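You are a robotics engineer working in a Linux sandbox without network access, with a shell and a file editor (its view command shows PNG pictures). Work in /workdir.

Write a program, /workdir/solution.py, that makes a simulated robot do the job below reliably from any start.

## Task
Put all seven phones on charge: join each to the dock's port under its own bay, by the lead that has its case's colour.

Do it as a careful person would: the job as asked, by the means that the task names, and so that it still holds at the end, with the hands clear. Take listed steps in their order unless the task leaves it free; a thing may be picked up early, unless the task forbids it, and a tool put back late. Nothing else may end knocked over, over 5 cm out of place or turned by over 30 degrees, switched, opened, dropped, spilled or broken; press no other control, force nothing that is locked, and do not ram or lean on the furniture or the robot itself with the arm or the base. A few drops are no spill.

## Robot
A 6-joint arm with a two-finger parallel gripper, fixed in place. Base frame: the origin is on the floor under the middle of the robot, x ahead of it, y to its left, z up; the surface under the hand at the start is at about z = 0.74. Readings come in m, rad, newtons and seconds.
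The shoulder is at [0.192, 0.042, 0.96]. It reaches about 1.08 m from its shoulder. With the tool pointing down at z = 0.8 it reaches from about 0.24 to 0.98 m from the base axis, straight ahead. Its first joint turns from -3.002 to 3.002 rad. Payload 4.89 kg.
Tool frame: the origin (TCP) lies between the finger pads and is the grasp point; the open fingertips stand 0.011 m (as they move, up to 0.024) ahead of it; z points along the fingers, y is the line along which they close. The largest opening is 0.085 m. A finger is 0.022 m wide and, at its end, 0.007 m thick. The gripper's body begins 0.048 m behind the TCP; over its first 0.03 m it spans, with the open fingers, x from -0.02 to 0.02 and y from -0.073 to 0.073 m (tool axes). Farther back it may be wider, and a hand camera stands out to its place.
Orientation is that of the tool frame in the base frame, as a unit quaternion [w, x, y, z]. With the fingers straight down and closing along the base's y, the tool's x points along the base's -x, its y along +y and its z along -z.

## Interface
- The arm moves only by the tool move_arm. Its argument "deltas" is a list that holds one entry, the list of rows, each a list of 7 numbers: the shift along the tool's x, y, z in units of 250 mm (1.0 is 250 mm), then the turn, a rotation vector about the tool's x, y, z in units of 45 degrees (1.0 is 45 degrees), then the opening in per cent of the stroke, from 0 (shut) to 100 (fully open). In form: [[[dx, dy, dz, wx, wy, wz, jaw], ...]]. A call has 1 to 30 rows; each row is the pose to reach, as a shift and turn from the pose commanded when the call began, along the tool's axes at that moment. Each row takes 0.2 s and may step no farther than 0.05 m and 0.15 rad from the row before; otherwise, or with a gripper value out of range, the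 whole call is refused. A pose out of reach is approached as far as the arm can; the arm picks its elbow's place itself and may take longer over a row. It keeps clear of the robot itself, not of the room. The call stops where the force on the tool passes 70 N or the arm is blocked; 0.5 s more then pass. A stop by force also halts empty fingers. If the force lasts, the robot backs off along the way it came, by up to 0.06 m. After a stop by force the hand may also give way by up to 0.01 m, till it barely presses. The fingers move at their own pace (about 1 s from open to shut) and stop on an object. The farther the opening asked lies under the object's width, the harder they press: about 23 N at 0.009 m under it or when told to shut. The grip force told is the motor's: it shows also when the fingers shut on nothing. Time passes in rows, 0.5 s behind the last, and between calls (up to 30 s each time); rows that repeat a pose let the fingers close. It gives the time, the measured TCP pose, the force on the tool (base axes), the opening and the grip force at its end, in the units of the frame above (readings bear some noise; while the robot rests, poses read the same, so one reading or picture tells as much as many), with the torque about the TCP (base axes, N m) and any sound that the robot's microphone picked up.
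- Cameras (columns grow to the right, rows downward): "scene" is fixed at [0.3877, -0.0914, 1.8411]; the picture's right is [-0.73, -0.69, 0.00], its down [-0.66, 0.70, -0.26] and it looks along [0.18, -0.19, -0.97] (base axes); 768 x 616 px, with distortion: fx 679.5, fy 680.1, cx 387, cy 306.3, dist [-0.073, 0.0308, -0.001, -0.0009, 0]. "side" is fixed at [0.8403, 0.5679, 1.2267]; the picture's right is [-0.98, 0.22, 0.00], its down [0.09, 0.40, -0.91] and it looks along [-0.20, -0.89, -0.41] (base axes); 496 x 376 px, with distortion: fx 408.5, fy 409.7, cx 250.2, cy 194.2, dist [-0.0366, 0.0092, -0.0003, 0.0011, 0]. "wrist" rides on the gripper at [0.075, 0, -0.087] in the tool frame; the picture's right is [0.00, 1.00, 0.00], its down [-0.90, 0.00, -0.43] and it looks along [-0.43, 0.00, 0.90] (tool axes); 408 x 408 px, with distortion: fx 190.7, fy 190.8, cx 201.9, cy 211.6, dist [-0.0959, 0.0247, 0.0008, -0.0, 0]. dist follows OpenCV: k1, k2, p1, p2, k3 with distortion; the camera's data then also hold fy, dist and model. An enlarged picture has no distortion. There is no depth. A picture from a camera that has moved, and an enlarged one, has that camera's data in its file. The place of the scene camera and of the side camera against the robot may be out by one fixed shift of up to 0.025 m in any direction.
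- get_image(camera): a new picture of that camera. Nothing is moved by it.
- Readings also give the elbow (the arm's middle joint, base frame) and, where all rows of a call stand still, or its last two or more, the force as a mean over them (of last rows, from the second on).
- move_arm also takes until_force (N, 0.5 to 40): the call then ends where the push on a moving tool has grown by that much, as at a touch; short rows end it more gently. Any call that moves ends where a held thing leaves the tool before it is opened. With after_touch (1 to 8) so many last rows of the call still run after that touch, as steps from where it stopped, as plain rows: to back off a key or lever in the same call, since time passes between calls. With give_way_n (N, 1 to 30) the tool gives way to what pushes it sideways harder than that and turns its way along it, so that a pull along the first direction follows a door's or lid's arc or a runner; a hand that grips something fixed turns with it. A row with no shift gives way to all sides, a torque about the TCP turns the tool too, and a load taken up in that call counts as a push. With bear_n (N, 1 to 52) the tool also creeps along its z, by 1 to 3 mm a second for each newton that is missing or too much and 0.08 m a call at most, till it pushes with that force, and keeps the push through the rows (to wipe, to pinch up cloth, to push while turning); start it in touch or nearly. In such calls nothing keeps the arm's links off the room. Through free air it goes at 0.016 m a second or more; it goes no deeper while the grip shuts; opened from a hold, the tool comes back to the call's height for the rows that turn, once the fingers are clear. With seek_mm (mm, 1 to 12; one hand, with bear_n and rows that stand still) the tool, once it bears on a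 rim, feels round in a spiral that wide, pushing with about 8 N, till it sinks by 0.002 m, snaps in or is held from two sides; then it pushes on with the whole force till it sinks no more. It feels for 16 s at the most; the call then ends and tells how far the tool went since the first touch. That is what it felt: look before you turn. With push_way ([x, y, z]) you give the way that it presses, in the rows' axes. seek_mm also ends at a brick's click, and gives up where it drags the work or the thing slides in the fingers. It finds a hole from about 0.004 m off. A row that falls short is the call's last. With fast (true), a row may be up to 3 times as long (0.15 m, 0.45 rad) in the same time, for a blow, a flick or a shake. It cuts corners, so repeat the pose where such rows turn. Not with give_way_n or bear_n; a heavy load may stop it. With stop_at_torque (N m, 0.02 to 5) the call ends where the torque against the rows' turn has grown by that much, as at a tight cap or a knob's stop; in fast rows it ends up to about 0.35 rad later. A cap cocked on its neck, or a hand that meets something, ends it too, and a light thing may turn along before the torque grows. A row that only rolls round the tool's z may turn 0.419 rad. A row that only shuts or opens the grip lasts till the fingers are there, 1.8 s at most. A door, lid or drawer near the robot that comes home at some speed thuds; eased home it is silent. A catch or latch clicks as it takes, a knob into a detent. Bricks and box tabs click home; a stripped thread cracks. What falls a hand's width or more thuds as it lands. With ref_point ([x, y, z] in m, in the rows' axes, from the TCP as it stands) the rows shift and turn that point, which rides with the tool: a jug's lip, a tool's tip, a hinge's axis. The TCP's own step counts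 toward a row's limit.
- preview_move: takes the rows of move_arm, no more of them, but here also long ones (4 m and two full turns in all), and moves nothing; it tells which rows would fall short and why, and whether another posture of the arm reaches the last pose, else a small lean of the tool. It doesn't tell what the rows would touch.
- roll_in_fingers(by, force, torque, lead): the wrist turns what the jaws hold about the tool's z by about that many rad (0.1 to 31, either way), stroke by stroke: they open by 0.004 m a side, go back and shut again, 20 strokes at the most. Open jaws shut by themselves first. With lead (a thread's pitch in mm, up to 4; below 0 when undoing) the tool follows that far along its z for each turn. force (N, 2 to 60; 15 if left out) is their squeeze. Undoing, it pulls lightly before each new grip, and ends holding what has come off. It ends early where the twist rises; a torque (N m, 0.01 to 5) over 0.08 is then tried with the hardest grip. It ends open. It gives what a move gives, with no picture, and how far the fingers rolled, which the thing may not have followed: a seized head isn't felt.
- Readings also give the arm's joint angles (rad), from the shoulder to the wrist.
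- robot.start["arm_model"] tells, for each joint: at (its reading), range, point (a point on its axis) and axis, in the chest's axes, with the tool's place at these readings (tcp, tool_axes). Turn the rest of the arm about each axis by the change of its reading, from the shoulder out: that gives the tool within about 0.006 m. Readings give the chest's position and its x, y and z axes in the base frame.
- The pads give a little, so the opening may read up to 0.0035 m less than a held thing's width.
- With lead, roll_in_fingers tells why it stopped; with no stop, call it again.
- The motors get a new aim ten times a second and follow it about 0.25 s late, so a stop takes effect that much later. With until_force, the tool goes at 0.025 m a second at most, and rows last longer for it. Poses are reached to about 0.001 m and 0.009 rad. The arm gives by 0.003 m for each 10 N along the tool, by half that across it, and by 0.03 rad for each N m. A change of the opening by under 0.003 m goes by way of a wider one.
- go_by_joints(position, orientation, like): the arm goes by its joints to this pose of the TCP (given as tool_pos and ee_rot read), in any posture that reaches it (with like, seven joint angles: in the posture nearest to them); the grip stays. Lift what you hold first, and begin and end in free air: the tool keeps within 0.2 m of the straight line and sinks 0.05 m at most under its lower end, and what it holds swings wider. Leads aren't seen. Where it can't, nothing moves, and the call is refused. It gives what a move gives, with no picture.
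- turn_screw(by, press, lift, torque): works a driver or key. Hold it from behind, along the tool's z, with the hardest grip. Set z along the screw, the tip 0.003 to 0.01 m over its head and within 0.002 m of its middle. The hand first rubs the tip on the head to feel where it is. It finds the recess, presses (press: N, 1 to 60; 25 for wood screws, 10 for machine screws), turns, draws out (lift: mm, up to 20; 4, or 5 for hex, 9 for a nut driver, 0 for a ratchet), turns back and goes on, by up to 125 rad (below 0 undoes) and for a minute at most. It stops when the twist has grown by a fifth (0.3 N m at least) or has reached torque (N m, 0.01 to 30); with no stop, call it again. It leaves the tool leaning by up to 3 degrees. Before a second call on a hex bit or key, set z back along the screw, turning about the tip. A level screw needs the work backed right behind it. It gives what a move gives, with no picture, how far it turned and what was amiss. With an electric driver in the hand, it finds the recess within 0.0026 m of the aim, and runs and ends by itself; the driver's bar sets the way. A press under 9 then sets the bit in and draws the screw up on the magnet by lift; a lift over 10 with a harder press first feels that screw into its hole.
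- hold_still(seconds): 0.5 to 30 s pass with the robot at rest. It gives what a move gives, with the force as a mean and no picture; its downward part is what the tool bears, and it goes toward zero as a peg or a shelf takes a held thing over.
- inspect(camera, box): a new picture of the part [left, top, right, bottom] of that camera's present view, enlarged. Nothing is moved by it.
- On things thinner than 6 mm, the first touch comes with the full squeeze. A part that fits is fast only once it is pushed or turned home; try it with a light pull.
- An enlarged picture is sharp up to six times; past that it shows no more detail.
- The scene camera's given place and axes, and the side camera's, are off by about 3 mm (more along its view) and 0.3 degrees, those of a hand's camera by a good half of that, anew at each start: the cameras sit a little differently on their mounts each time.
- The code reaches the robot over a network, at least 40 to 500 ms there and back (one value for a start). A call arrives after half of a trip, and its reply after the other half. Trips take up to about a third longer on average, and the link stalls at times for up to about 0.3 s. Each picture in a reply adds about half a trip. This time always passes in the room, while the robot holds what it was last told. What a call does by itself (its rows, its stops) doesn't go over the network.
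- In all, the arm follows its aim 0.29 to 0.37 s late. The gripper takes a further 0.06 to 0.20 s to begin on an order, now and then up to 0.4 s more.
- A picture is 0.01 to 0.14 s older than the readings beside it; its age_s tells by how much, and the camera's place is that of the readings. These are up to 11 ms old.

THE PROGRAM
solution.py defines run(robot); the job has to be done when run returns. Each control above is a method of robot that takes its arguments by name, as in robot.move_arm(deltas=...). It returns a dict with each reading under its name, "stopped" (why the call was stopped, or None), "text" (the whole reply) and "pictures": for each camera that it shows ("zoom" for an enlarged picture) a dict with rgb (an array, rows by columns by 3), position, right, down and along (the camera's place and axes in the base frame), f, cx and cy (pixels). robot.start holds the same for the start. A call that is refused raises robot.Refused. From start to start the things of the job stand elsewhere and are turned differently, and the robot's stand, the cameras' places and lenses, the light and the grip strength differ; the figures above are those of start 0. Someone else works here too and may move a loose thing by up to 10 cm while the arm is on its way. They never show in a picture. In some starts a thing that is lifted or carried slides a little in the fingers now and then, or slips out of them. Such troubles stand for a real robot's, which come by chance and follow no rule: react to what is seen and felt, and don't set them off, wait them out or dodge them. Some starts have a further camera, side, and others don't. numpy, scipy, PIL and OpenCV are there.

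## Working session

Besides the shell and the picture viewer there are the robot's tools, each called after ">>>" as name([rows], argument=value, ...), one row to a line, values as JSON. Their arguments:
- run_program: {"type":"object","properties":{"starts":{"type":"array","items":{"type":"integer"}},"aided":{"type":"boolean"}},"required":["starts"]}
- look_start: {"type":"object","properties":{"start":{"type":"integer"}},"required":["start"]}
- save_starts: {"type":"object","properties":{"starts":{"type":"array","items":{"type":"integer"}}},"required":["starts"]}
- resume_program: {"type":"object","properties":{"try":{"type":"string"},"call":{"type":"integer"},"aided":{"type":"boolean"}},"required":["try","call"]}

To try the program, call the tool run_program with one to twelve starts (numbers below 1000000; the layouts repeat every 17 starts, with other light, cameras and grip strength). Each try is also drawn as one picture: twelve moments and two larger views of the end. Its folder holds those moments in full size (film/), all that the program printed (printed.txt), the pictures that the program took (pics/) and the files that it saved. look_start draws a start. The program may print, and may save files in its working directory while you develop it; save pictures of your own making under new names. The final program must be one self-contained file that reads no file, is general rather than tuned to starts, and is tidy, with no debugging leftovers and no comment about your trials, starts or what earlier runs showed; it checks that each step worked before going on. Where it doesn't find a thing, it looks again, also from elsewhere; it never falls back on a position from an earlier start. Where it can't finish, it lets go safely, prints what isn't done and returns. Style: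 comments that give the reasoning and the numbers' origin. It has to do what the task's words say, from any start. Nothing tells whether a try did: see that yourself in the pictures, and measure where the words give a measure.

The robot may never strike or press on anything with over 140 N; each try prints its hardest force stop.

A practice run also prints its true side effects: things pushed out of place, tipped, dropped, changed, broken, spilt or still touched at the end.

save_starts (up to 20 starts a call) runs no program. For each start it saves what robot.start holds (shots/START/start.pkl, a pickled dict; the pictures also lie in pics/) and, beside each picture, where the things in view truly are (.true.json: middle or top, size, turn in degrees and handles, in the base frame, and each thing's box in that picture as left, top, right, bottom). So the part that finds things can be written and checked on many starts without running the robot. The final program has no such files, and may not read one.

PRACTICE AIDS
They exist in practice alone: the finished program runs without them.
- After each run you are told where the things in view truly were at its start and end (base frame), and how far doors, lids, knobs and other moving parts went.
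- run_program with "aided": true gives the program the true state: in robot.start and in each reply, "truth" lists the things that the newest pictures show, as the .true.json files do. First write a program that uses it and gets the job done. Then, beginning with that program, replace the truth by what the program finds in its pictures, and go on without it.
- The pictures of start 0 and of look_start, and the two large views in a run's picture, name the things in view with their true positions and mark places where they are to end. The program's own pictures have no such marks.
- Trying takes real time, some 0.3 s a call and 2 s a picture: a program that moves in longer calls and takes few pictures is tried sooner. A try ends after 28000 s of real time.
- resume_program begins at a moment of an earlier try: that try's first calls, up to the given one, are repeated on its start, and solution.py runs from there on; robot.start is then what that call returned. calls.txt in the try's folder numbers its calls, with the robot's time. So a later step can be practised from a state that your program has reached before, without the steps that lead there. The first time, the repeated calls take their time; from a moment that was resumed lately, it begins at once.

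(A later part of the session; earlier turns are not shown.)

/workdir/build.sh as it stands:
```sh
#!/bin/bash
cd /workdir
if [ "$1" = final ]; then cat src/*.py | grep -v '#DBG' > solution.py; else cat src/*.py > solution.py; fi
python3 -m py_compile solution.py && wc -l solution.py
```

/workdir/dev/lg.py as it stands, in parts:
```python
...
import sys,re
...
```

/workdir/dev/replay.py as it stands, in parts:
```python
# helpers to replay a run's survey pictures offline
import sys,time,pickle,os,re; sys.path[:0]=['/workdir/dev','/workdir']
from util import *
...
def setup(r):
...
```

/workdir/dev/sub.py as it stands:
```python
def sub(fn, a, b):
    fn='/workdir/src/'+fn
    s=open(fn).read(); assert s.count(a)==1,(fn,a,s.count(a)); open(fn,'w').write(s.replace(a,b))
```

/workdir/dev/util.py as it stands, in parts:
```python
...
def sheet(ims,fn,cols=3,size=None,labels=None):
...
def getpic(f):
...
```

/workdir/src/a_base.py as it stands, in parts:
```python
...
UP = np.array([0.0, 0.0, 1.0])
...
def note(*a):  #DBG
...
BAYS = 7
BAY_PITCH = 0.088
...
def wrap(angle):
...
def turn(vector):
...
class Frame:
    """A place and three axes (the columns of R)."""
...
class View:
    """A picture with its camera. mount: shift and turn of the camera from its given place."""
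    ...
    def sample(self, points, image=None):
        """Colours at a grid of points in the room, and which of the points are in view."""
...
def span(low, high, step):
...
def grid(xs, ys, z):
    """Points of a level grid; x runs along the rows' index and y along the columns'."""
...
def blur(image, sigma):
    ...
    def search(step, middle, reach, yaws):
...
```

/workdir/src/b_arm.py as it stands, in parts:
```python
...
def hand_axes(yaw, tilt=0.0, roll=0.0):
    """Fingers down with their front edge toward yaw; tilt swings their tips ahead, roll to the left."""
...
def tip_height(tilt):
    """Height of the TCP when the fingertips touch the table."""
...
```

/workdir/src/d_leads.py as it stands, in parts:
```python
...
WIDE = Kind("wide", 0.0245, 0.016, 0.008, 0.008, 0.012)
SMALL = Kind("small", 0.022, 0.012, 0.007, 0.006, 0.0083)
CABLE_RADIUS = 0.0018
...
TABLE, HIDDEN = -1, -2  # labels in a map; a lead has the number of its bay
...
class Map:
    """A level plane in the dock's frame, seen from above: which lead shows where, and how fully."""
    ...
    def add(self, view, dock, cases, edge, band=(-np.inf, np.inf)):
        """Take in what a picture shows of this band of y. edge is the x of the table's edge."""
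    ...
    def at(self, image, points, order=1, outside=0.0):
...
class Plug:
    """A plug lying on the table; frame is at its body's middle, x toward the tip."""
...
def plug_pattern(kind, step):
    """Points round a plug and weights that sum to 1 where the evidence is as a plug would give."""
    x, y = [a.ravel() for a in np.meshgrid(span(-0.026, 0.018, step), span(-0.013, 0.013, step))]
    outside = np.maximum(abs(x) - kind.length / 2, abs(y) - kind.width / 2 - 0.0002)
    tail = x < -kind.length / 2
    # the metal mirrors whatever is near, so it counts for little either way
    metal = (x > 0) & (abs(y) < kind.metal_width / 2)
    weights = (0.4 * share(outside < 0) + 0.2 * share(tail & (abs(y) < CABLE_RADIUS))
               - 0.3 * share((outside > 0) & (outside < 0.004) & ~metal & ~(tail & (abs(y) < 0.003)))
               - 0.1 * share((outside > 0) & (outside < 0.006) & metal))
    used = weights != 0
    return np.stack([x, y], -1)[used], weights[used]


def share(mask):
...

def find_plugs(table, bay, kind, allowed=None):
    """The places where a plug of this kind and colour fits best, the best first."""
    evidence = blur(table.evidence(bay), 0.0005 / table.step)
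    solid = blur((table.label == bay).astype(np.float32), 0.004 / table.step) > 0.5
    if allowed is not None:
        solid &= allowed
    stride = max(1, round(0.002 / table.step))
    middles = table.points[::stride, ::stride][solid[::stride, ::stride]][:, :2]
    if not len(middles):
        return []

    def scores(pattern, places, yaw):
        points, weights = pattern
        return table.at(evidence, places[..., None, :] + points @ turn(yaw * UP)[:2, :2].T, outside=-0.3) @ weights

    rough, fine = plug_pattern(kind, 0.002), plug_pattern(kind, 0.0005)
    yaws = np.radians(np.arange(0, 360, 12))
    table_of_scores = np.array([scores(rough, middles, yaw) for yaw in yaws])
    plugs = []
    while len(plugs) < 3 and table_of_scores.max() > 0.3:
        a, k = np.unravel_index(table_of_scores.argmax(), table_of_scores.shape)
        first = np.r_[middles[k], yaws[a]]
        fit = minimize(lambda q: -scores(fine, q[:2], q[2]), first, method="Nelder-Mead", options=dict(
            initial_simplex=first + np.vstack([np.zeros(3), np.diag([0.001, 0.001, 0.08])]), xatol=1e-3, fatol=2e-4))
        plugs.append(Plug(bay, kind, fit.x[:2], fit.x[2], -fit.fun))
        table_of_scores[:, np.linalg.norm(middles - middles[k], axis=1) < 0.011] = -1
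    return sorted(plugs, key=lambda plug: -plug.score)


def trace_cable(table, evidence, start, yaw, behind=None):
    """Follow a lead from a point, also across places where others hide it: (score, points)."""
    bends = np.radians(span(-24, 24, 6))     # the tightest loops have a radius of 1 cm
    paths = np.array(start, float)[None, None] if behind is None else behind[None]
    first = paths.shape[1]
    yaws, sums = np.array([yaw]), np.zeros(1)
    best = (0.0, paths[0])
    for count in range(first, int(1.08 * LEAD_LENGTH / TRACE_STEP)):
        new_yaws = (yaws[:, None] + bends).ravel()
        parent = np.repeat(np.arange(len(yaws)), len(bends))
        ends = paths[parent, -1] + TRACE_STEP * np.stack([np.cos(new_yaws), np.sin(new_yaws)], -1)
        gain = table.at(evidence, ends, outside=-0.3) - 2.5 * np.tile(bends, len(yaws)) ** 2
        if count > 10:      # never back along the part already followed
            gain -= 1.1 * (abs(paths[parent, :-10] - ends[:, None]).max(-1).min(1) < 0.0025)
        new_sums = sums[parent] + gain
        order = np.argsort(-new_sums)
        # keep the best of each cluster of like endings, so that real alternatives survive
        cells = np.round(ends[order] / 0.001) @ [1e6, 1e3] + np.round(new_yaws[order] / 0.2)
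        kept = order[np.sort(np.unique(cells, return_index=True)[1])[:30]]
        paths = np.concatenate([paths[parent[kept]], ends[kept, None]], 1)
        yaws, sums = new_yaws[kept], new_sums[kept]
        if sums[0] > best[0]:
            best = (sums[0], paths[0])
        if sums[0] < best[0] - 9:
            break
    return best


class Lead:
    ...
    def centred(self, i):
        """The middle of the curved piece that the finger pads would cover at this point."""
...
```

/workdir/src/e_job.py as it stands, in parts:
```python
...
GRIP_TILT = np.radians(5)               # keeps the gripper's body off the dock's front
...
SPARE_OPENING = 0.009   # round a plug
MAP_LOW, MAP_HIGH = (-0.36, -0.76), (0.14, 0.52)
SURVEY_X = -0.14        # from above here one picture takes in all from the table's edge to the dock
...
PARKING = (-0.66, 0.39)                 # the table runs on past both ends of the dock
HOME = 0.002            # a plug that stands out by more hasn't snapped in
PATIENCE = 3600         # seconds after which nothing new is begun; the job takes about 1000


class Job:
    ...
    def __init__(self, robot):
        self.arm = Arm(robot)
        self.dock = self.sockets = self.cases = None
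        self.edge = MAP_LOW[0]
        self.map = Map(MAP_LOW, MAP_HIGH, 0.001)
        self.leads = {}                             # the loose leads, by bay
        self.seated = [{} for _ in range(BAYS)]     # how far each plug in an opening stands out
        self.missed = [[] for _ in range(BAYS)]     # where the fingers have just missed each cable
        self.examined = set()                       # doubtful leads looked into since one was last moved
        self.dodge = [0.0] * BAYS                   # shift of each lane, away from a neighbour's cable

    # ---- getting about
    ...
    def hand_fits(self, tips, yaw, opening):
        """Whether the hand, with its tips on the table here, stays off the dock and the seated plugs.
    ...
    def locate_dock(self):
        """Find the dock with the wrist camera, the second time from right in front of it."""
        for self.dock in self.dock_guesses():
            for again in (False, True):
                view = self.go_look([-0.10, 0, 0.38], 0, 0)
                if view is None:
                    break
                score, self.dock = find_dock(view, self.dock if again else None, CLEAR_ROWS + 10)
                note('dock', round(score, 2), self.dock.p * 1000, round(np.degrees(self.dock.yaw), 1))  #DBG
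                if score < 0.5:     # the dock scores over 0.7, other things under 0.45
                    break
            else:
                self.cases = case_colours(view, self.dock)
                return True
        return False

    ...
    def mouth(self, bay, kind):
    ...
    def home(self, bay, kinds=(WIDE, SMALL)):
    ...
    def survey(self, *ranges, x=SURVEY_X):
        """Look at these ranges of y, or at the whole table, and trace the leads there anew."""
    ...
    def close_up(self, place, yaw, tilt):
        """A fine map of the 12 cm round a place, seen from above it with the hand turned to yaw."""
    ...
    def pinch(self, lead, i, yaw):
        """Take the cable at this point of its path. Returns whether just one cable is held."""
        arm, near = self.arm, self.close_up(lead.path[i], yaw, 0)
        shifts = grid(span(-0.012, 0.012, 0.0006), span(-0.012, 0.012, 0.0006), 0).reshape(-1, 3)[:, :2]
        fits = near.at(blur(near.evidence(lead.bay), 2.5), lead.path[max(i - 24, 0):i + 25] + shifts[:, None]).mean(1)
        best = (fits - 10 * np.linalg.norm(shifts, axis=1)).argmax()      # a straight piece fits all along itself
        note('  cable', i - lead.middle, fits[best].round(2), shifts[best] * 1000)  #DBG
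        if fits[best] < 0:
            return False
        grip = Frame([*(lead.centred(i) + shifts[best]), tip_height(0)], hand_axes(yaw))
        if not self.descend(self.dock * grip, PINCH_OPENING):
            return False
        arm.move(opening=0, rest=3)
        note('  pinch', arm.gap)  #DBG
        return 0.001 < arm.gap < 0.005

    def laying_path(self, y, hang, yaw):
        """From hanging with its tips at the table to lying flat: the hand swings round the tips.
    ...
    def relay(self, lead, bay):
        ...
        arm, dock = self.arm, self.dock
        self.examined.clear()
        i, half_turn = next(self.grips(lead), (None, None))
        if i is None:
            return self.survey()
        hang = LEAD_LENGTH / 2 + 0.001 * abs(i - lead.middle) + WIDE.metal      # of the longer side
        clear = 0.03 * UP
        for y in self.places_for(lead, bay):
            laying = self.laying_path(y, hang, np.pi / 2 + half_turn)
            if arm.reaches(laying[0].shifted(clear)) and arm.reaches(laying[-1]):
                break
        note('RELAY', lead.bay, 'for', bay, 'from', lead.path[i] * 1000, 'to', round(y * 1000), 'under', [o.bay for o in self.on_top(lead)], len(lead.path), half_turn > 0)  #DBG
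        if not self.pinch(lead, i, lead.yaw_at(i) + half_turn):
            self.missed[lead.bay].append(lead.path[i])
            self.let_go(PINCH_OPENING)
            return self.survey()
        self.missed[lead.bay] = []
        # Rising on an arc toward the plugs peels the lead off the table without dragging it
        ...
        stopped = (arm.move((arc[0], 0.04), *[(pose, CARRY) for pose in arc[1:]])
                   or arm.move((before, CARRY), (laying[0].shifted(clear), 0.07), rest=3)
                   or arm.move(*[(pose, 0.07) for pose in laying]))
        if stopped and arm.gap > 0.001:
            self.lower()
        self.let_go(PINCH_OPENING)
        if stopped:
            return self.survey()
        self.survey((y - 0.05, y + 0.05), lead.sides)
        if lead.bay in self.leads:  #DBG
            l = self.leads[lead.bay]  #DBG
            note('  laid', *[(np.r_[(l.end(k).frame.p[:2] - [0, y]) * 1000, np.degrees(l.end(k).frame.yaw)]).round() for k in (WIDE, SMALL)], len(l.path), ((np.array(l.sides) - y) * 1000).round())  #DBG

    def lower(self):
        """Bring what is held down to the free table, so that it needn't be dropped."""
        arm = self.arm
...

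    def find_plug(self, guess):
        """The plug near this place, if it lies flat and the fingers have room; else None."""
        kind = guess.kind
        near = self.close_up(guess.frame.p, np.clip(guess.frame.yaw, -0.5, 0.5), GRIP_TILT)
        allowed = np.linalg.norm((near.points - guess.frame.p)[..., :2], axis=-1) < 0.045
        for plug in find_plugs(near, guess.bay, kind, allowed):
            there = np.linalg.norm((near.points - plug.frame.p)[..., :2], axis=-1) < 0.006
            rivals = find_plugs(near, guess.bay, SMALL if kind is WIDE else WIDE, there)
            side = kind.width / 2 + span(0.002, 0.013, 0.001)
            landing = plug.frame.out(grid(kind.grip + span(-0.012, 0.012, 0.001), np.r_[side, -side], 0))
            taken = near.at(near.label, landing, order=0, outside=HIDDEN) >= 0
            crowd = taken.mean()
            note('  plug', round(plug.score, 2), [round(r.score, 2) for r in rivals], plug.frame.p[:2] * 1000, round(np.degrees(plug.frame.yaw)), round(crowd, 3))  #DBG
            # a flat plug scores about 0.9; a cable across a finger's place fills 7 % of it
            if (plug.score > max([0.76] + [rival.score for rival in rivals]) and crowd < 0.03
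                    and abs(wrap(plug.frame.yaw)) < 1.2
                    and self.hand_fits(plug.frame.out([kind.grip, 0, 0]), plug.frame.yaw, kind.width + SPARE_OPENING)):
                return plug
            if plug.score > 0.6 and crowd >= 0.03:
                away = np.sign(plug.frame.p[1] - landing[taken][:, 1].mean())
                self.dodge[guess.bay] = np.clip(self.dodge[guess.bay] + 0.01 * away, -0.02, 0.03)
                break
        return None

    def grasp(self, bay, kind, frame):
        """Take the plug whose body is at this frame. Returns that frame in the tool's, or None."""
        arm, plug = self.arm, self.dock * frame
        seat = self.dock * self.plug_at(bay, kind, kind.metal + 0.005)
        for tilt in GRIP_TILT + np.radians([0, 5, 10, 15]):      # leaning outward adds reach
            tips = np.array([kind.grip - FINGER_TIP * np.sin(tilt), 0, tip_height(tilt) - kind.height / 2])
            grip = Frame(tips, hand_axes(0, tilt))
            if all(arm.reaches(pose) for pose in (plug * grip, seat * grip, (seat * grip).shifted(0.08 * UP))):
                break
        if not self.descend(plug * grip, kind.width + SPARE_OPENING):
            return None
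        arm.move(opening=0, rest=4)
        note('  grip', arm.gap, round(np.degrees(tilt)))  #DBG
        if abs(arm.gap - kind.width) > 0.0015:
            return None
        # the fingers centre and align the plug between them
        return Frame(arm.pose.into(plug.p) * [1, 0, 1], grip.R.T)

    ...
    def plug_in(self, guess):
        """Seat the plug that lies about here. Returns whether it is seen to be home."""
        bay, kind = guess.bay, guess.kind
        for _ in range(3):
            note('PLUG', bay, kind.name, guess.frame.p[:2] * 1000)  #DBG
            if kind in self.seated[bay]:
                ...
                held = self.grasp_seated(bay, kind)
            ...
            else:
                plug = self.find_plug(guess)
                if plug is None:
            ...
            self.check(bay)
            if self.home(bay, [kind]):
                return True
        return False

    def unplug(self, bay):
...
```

View /workdir/v/s.png

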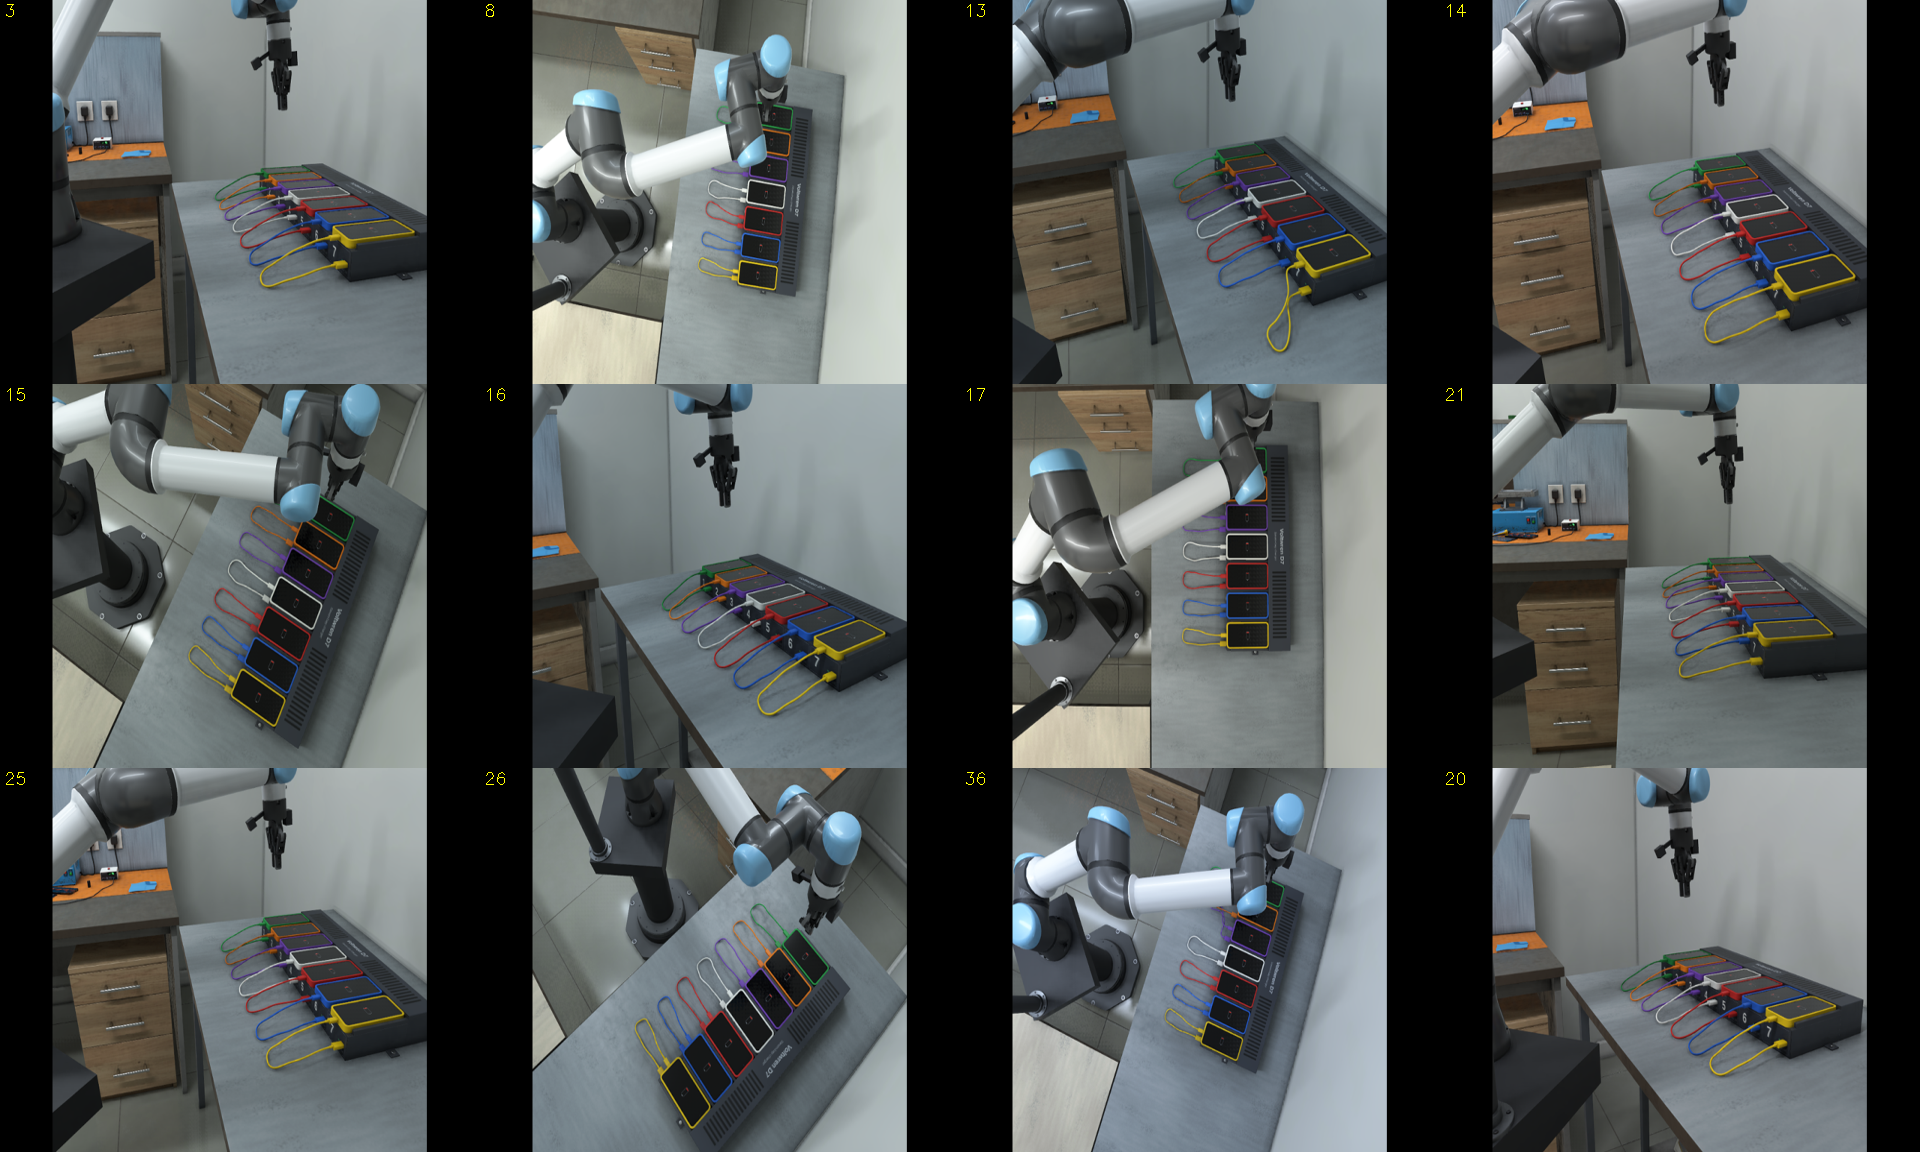

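```bash
cd /workdir && python3 dev/sh.py 4 440 017_start8:306+3,378+3,123+2 && python3 dev/lg.py 017_start8 | tail -1; grep -n -B2 -A6 "push" runs/017_start8/log.txt | sed -n '/\[31[0-9]\]/p' | cut -c1-200
```

```text
[390] FINAL|s6 W 0.92 [0.8]|s6 S 0.91 [0.2]|s5 W 0.92 [1.2]|s5 S 0.91 [1.6]|s4 W 0.91 [0.8]|s4 S 0.91 [0]|s3 W 0.91 [1]|s3 S 0.91 [1.8]|s2 W 0.92 [0.2]|s2 S 0.91 [1.2]|s1 W 0.92 [1.2]|s1 S 0.91 [2]|s0 W 0.92 [0.8]|s0 S 0.91 [1.2]|
152-[310]   grip 0.0124 5
153:[312]   push [ 8.44 -0.05 -0.9 ] [-6.29 -0.34 -0.9 ]  0.0124
154-[314]     > stopped in row 3: it sank and bears again, or is held from two sides; the commanded pose is now the measured one | snap | [-7.17  4.87  0.82] []
155:[314]   push [12.61 -0.12 -0.5 ] [-8.52 -1.61  0.82] snap 0.0124
156-[318]   seat 4 wide 0.91 [1.  0.4]
157-[318]   seat 4 small 0.91 [0.  0.4]
158-[318] RELAY 5 for 5 from [-230.65 -315.32] to -216 under [] 385 True
```

View /workdir/v/s.png

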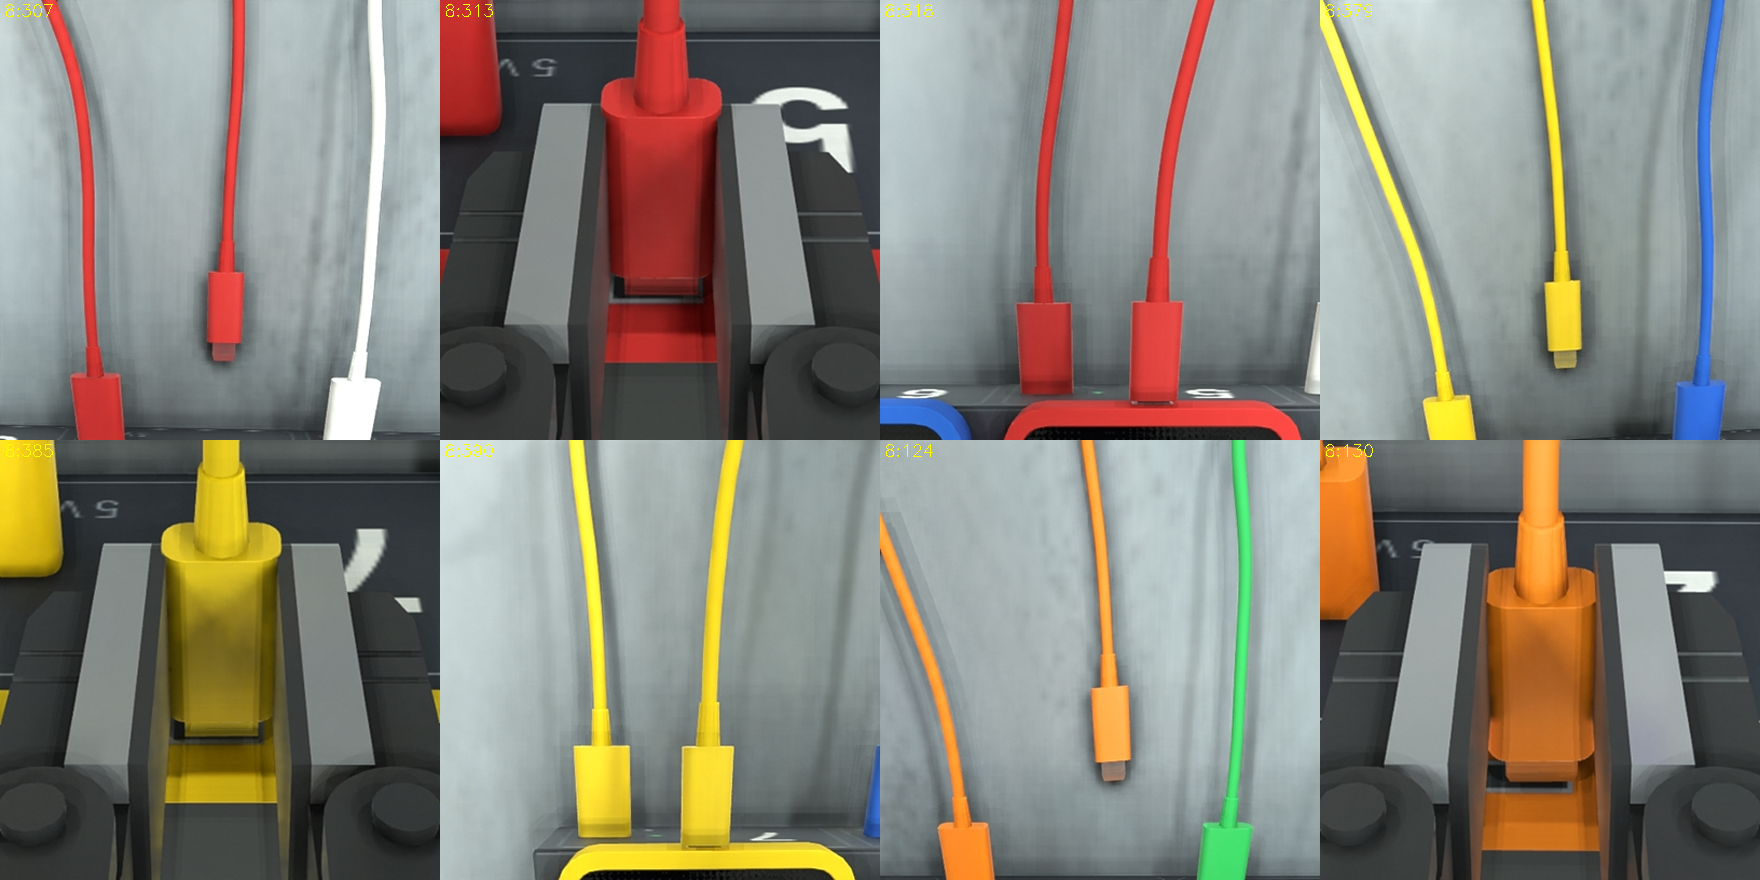

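```bash
cd /workdir && python3 - <<'E'
import glob,re,collections
import numpy as np
for k in ('wide','small'):
    v=[]
    for f in glob.glob('runs/01[67]_start*/log.txt'):
        for m in re.finditer(r'seat \d %s (0\.[6-9]\d*) \[\s*(\S+)'%k,open(f).read()): v.append(round(float(m.group(2)),1))
    print(k,sorted(collections.Counter(v).items()))
E
cat > dev/t_plug.py <<'E'
# replay all plug close-ups of runs: score, rival, shift against the logged place
import sys; sys.path[:0]=['/workdir/dev']
from replay import *
out=[]
for r in sys.argv[1:]:
    dock,cases,S,B=setup(r)
    log=open(f'/workdir/runs/{r}/log.txt').read()
    mount=np.array([float(x) for x in re.search(r'fit \d+ \d+ \S+ \[([^\]]*)\]',log).group(1).split()])/1000
    for m in re.finditer(r'PLUG (\d) (\w+) \[([^\]]*)\]\n\[(\d+)\]   plug (\S+) \[[^\]]*\] \[([^\]]*)\] (\S+)',log):
        bay=int(m.group(1)); kind=WIDE if m.group(2)=='wide' else SMALL; g=np.array([*map(float,m.group(3).split()),0])/1000
        old=np.array([*map(float,m.group(6).split())]); c=int(m.group(4))
        if c not in B: continue
        near=Map(g-.06,g+.06,.0004); near.add(View(getpic(B[c]),mount),dock,cases,-.29)
        p=find_plugs(near,bay,kind,np.linalg.norm((near.points-g)[...,:2],axis=-1)<.045)[0]
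        there=np.linalg.norm((near.points-p.frame.p)[...,:2],axis=-1)<.006
        rv=max([0]+[q.score for q in find_plugs(near,bay,SMALL if kind is WIDE else WIDE,there)])
        d=p.frame.R[:2,:2].T@(p.frame.p[:2]*1000-old)
        out.append((kind is WIDE,p.score,rv,d[0],d[1],np.degrees(p.frame.yaw)-float(m.group(7))))
        if abs(d[0])>.8 or p.score<.84 or p.score-rv<.07: print(r,c,bay,kind.name,m.group(5),np.round(out[-1][1:],2))
out=np.array(out)
for w in (1,0): print(np.percentile(out[out[:,0]==w,1:],[0,10,50,90,100],axis=0).T)
E
python3 - <<'E'
import sys; sys.path[:0]=['/workdir/dev']
from sub import sub
sub('d_leads.py','''    # the metal mirrors whatever is near, so it counts for little either way
    metal = (x > 0) & (abs(y) < kind.metal_width / 2)
    weights = (0.4 * share(outside < 0) + 0.2 * share(tail & (abs(y) < CABLE_RADIUS))
               - 0.3 * share((outside > 0) & (outside < 0.004) & ~metal & ~(tail & (abs(y) < 0.003)))
               - 0.1 * share((outside > 0) & (outside < 0.006) & metal))
''','''    # the metal mirrors whatever is near, often the body, so it doesn't count
    metal = (x > 0) & (abs(y) < kind.metal_width / 2 + 0.0005)
    weights = (0.45 * share(outside < 0) + 0.2 * share(tail & (abs(y) < CABLE_RADIUS))
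               - 0.35 * share((outside > 0) & (outside < 0.004) & ~metal & ~(tail & (abs(y) < 0.003))))
''')
E
./build.sh; python3 dev/t_plug.py 017_start{8,3,13,14,36,26} 016_start{8,10,11,12}
```

```text
wide [(0.2, 2), (0.4, 5), (0.6, 17), (0.8, 57), (1.0, 175), (1.2, 148), (1.4, 97), (1.6, 10), (1.8, 4)]
small [(-3.0, 1), (0.0, 2), (0.2, 2), (0.8, 1), (1.0, 11), (1.2, 49), (1.4, 53), (1.6, 136), (1.8, 66), (2.0, 13), (2.2, 5), (2.4, 2), (2.8, 2)]
1393 solution.py
017_start8 179 2 small 0.82 [ 0.92  0.75 -6.02  0.01  0.09]
017_start8 307 4 small 0.8 [ 0.91  0.73 -5.97 -0.   -0.12]
017_start8 379 6 small 0.8 [ 0.92  0.73 -5.91  0.02 -0.2 ]
017_start26 200 3 wide 0.82 [ 0.81  0.77 -0.23  0.   -0.11]
016_start8 376 5 small 0.8 [ 0.92  0.74 -5.96  0.    0.07]
[[ 0.81  0.89  0.92  0.92  0.93]
 [ 0.72  0.73  0.73  0.75  0.77]
 [-0.38 -0.35 -0.31 -0.23 -0.15]
 [-0.02 -0.01  0.    0.01  0.03]
 [-0.49 -0.37 -0.02  0.41  0.58]]
[[ 0.86  0.89  0.91  0.92  0.92]
 [ 0.63  0.68  0.72  0.73  0.75]
 [-6.02 -0.65 -0.45 -0.36 -0.25]
 [-0.03 -0.01  0.    0.02  0.04]
 [-0.53 -0.39  0.04  0.4   0.49]]
```

```bash
cd /workdir && cat > /tmp/e.py <<'E'
import sys; sys.path[:0]=['/workdir/dev']
from sub import sub
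s=open('/workdir/src/e_job.py').read()
a=s.index('    def find_plug(self, guess):'); b=s.index('    def grasp(self, bay, kind, frame):')
s=s[:a]+'''    def find_plug(self, guess):
        """The plug near this place, if it lies flat and the fingers have room; else None."""
        bay, kind = guess.bay, guess.kind
        near = self.close_up(guess.frame.p, np.clip(guess.frame.yaw, -0.5, 0.5), GRIP_TILT)
        plug = find_plug(near, bay, kind, guess.frame.p, 0.045)
        if plug is None:
            return None
        other = find_plug(near, bay, SMALL if kind is WIDE else WIDE, plug.frame.p, 0.006)
        side = kind.width / 2 + span(0.002, 0.013, 0.001)
        landing = plug.frame.out(grid(kind.grip + span(-0.012, 0.012, 0.001), np.r_[side, -side], 0))
        crowd = (near.at(near.label, landing, order=0, outside=HIDDEN) >= 0).mean()
        note('  plug', round(plug.score, 2), [other and round(other.score, 2)], plug.frame.p[:2] * 1000, round(np.degrees(plug.frame.yaw)), round(crowd, 3))  #DBG
        # a cable across a finger's place fills 7 % of it
        if crowd > 0.03 or not self.hand_fits(plug.frame.out([kind.grip, 0, 0]), plug.frame.yaw, kind.width + SPARE_OPENING):
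            roomiest = self.mouth(bay, WIDE)[1] + BAY_PITCH / 2
            self.dodge[bay] = np.clip(self.dodge[bay] + 0.01 * np.sign(roomiest - plug.frame.p[1]), -0.03, 0.03)
            return None
        # a flat plug scores 0.8 to 0.9, one on its edge under 0.65
        flat = plug.score > max(0.72, other.score - 0.03 if other else 0)
        return plug if flat and abs(wrap(plug.frame.yaw)) < 1.2 else None

'''+s[b:]
open('/workdir/src/e_job.py','w').write(s)
s=open('/workdir/src/d_leads.py').read()
a=s.index('def find_plugs('); b=s.index('def trace_cable(')
s=s[:a]+'''def find_plug(table, bay, kind, place, reach):
    """Where near this place a plug of this kind and colour fits best; None if nothing is like one."""
    evidence = blur(table.evidence(bay), 0.0005 / table.step)
    solid = blur((table.label == bay).astype(np.float32), 0.004 / table.step) > 0.5
    solid &= np.linalg.norm((table.points - place)[..., :2], axis=-1) < reach
    stride = round(0.002 / table.step)
    middles = table.points[::stride, ::stride][solid[::stride, ::stride]][:, :2]
    if not len(middles):
        return None

    def scores(pattern, places, yaw):
        points, weights = pattern
        return table.at(evidence, places[..., None, :] + points @ turn(yaw * UP)[:2, :2].T, outside=-0.3) @ weights

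    rough, fine = plug_pattern(kind, 0.002), plug_pattern(kind, 0.0005)
    yaws = np.radians(np.arange(0, 360, 12))
    rough_scores = np.array([scores(rough, middles, yaw) for yaw in yaws])
    plugs = []
    while len(plugs) < 3 and rough_scores.max() > 0.3:
        a, k = np.unravel_index(rough_scores.argmax(), rough_scores.shape)
        first = np.r_[middles[k], yaws[a]]
        fit = minimize(lambda q: -scores(fine, q[:2], q[2]), first, method="Nelder-Mead", options=dict(
            initial_simplex=first + np.vstack([np.zeros(3), np.diag([0.001, 0.001, 0.08])]), xatol=1e-3, fatol=2e-4))
        plugs.append(Plug(bay, kind, fit.x[:2], fit.x[2], -fit.fun))
        rough_scores[:, np.linalg.norm(middles - middles[k], axis=1) < 0.011] = -1
    return max(plugs, key=lambda plug: plug.score, default=None)


'''+s[b:]
open('/workdir/src/d_leads.py','w').write(s)
sub('e_job.py','def find_plug(self, guess):','def look_at_plug(self, guess):')
sub('e_job.py','plug = self.find_plug(guess)','plug = self.look_at_plug(guess)')
sub('e_job.py','MAP_LOW, MAP_HIGH = (-0.36, -0.76)','MAP_LOW, MAP_HIGH = (-0.42, -0.76)')
sub('e_job.py','''HOME = 0.002            # a plug that stands out by more hasn't snapped in
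''','''HOME = 0.002            # a plug that stands out by more hasn't snapped in
SNUG = 0.0009           # three times the scatter in seeing that; a plug beyond it is pressed again
''')
sub('e_job.py','''            if self.home(bay, [kind]):
                return True
        return False
''','''            if self.seated[bay].get(kind, np.inf) < SNUG:
                break
        return self.home(bay, [kind])
''')
sub('e_job.py','''        grip = Frame([*(lead.centred(i) + shifts[best]), tip_height(0)], hand_axes(yaw))
''','''        place = lead.centred(i) + shifts[best]
        # a bend that overhangs the table droops; the fingers can follow once both are past the edge
        sink = 0.012 if place[0] < self.edge - 0.025 else 0
        grip = Frame([*place, tip_height(0) - sink], hand_axes(yaw))
''')
sub('e_job.py','''        self.dodge = [0.0] * BAYS                   # shift of each lane, away from a neighbour's cable
''','''        self.dodge = [0.0] * BAYS                   # shift of each lane, to where the fingers have room
        self.veer = [0.0] * BAYS                    # how far beside the hand a kinked lead's plugs land
''')
sub('e_job.py','''            laying = self.laying_path(y, hang, np.pi / 2 + half_turn)
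''','''            laying = self.laying_path(y - self.veer[lead.bay], hang, np.pi / 2 + half_turn)
''')
sub('e_job.py','''        self.survey((y - 0.05, y + 0.05), lead.sides)
''','''        self.survey((y - 0.05, y + 0.05), lead.sides)
        laid = self.leads.get(lead.bay)
        if laid and laid.whole and abs(i - lead.middle) < 8:
            wide, small = laid.path[[0, -1], 1] - y
            if wide < small and 0.012 < abs(wide + small) / 2 < 0.05:     # a sound lead lands within 8 mm
                self.veer[lead.bay] = np.clip(self.veer[lead.bay] + (wide + small) / 2, -0.03, 0.03)
''')
sub('e_job.py','# the dock scores over 0.7, other things under 0.45','# the dock scores 0.6 to 0.8, other things under 0.45')
sub('e_job.py',"len(l.path), ((np.array(l.sides) - y) * 1000).round())","len(l.path), ((np.array(l.sides) - y) * 1000).round(), 'v%d' % (1000 * self.veer[l.bay]))")
E
python3 /tmp/e.py && ./build.sh && sed -i 's/p=find_plugs(near,bay,kind,.*/p=find_plug(near,bay,kind,g,.045)/; /there=/d; s/rv=max(.*/q=find_plug(near,bay,SMALL if kind is WIDE else WIDE,p.frame.p,.006); rv=q.score if q else 0/' dev/t_plug.py && python3 dev/t_plug.py 017_start26 && cat > /tmp/t.py <<'E'
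import sys; sys.path[:0]=['/workdir/dev']
from replay import *
ims=[]
for r,c,g in (('017_start26',200,(-.093,-.07)),('016_start3',294,(-.092,-.068))):
    dock,cases,S,B=setup(r); g=np.array([*g,0])
    near=Map(g-.06,g+.06,.0004); v=View(getpic(B[c])); near.add(v,dock,cases,-.29)
    rgb,_=v.sample(dock.out(near.points))
    ims+=[rgb.astype(np.uint8),(near.cover*255).astype(np.uint8),((near.evidence(3)+1)*127).astype(np.uint8)]
    print(cases[3])
sheet(ims,'s',3,(500,500))
E
python3 /tmp/t.py
```

```text
1399 solution.py
017_start26 200 3 wide 0.82 [ 0.81  0.77 -0.23  0.   -0.11]
[[ 0.81  0.87  0.92  0.92  0.92]
 [ 0.73  0.73  0.73  0.75  0.77]
 [-0.35 -0.35 -0.34 -0.27 -0.23]
 [-0.01 -0.01  0.    0.01  0.01]
 [-0.49 -0.33 -0.13  0.41  0.43]]
[[ 0.86  0.89  0.91  0.92  0.92]
 [ 0.63  0.68  0.72  0.73  0.73]
 [-0.51 -0.49 -0.47 -0.39 -0.36]
 [-0.01 -0.    0.    0.01  0.02]
 [-0.37 -0.3  -0.21  0.01  0.06]]
[1.81 1.69 1.59]
[1.76 1.66 1.57]
```

View /workdir/v/s.png

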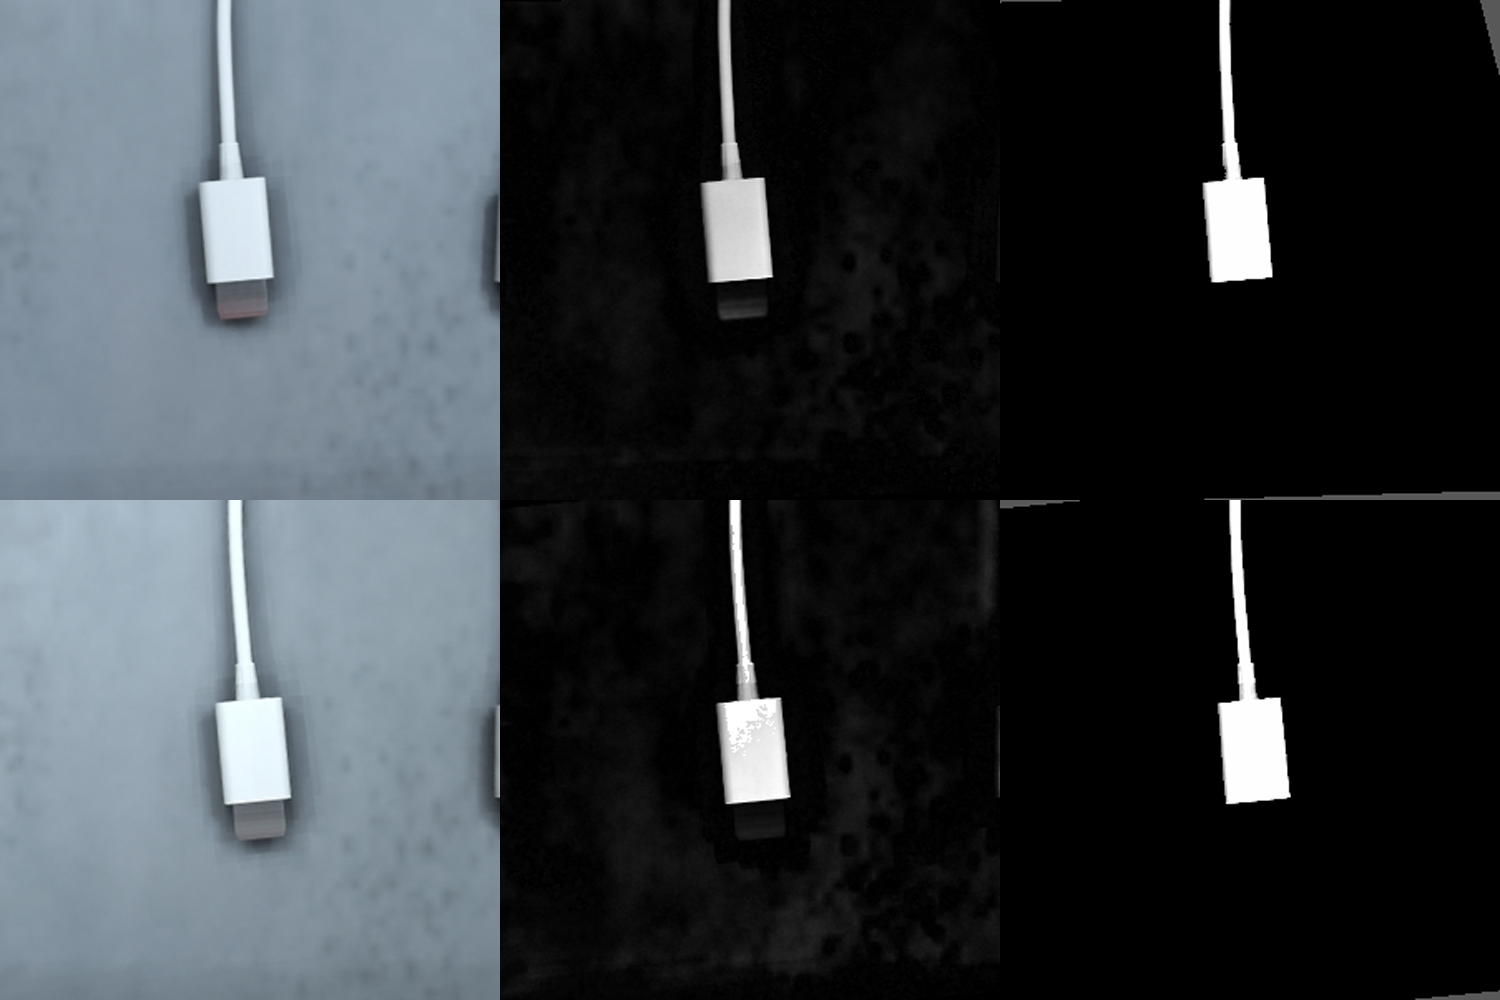

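```bash
cd /workdir; ls; cat build.sh; wc -l src/*.py; ls runs | tail -15
```

```text
__pycache__
build.sh
dev
pics
runs
shots
solution.py
src
src_old
start0
v
#!/bin/bash
cd /workdir
if [ "$1" = final ]; then cat src/*.py | grep -v '#DBG' > solution.py; else cat src/*.py > solution.py; fi
python3 -m py_compile solution.py && wc -l solution.py
  174 src/a_base.py
  207 src/b_arm.py
   89 src/c_dock.py
  318 src/d_leads.py
  602 src/e_job.py
    9 src/y_debug.py
 1399 total
016_start7
016_start8
016_start9
017_start13
017_start14
017_start15
017_start16
017_start17
017_start20
017_start21
017_start25
017_start26
017_start3
017_start36
017_start8
```

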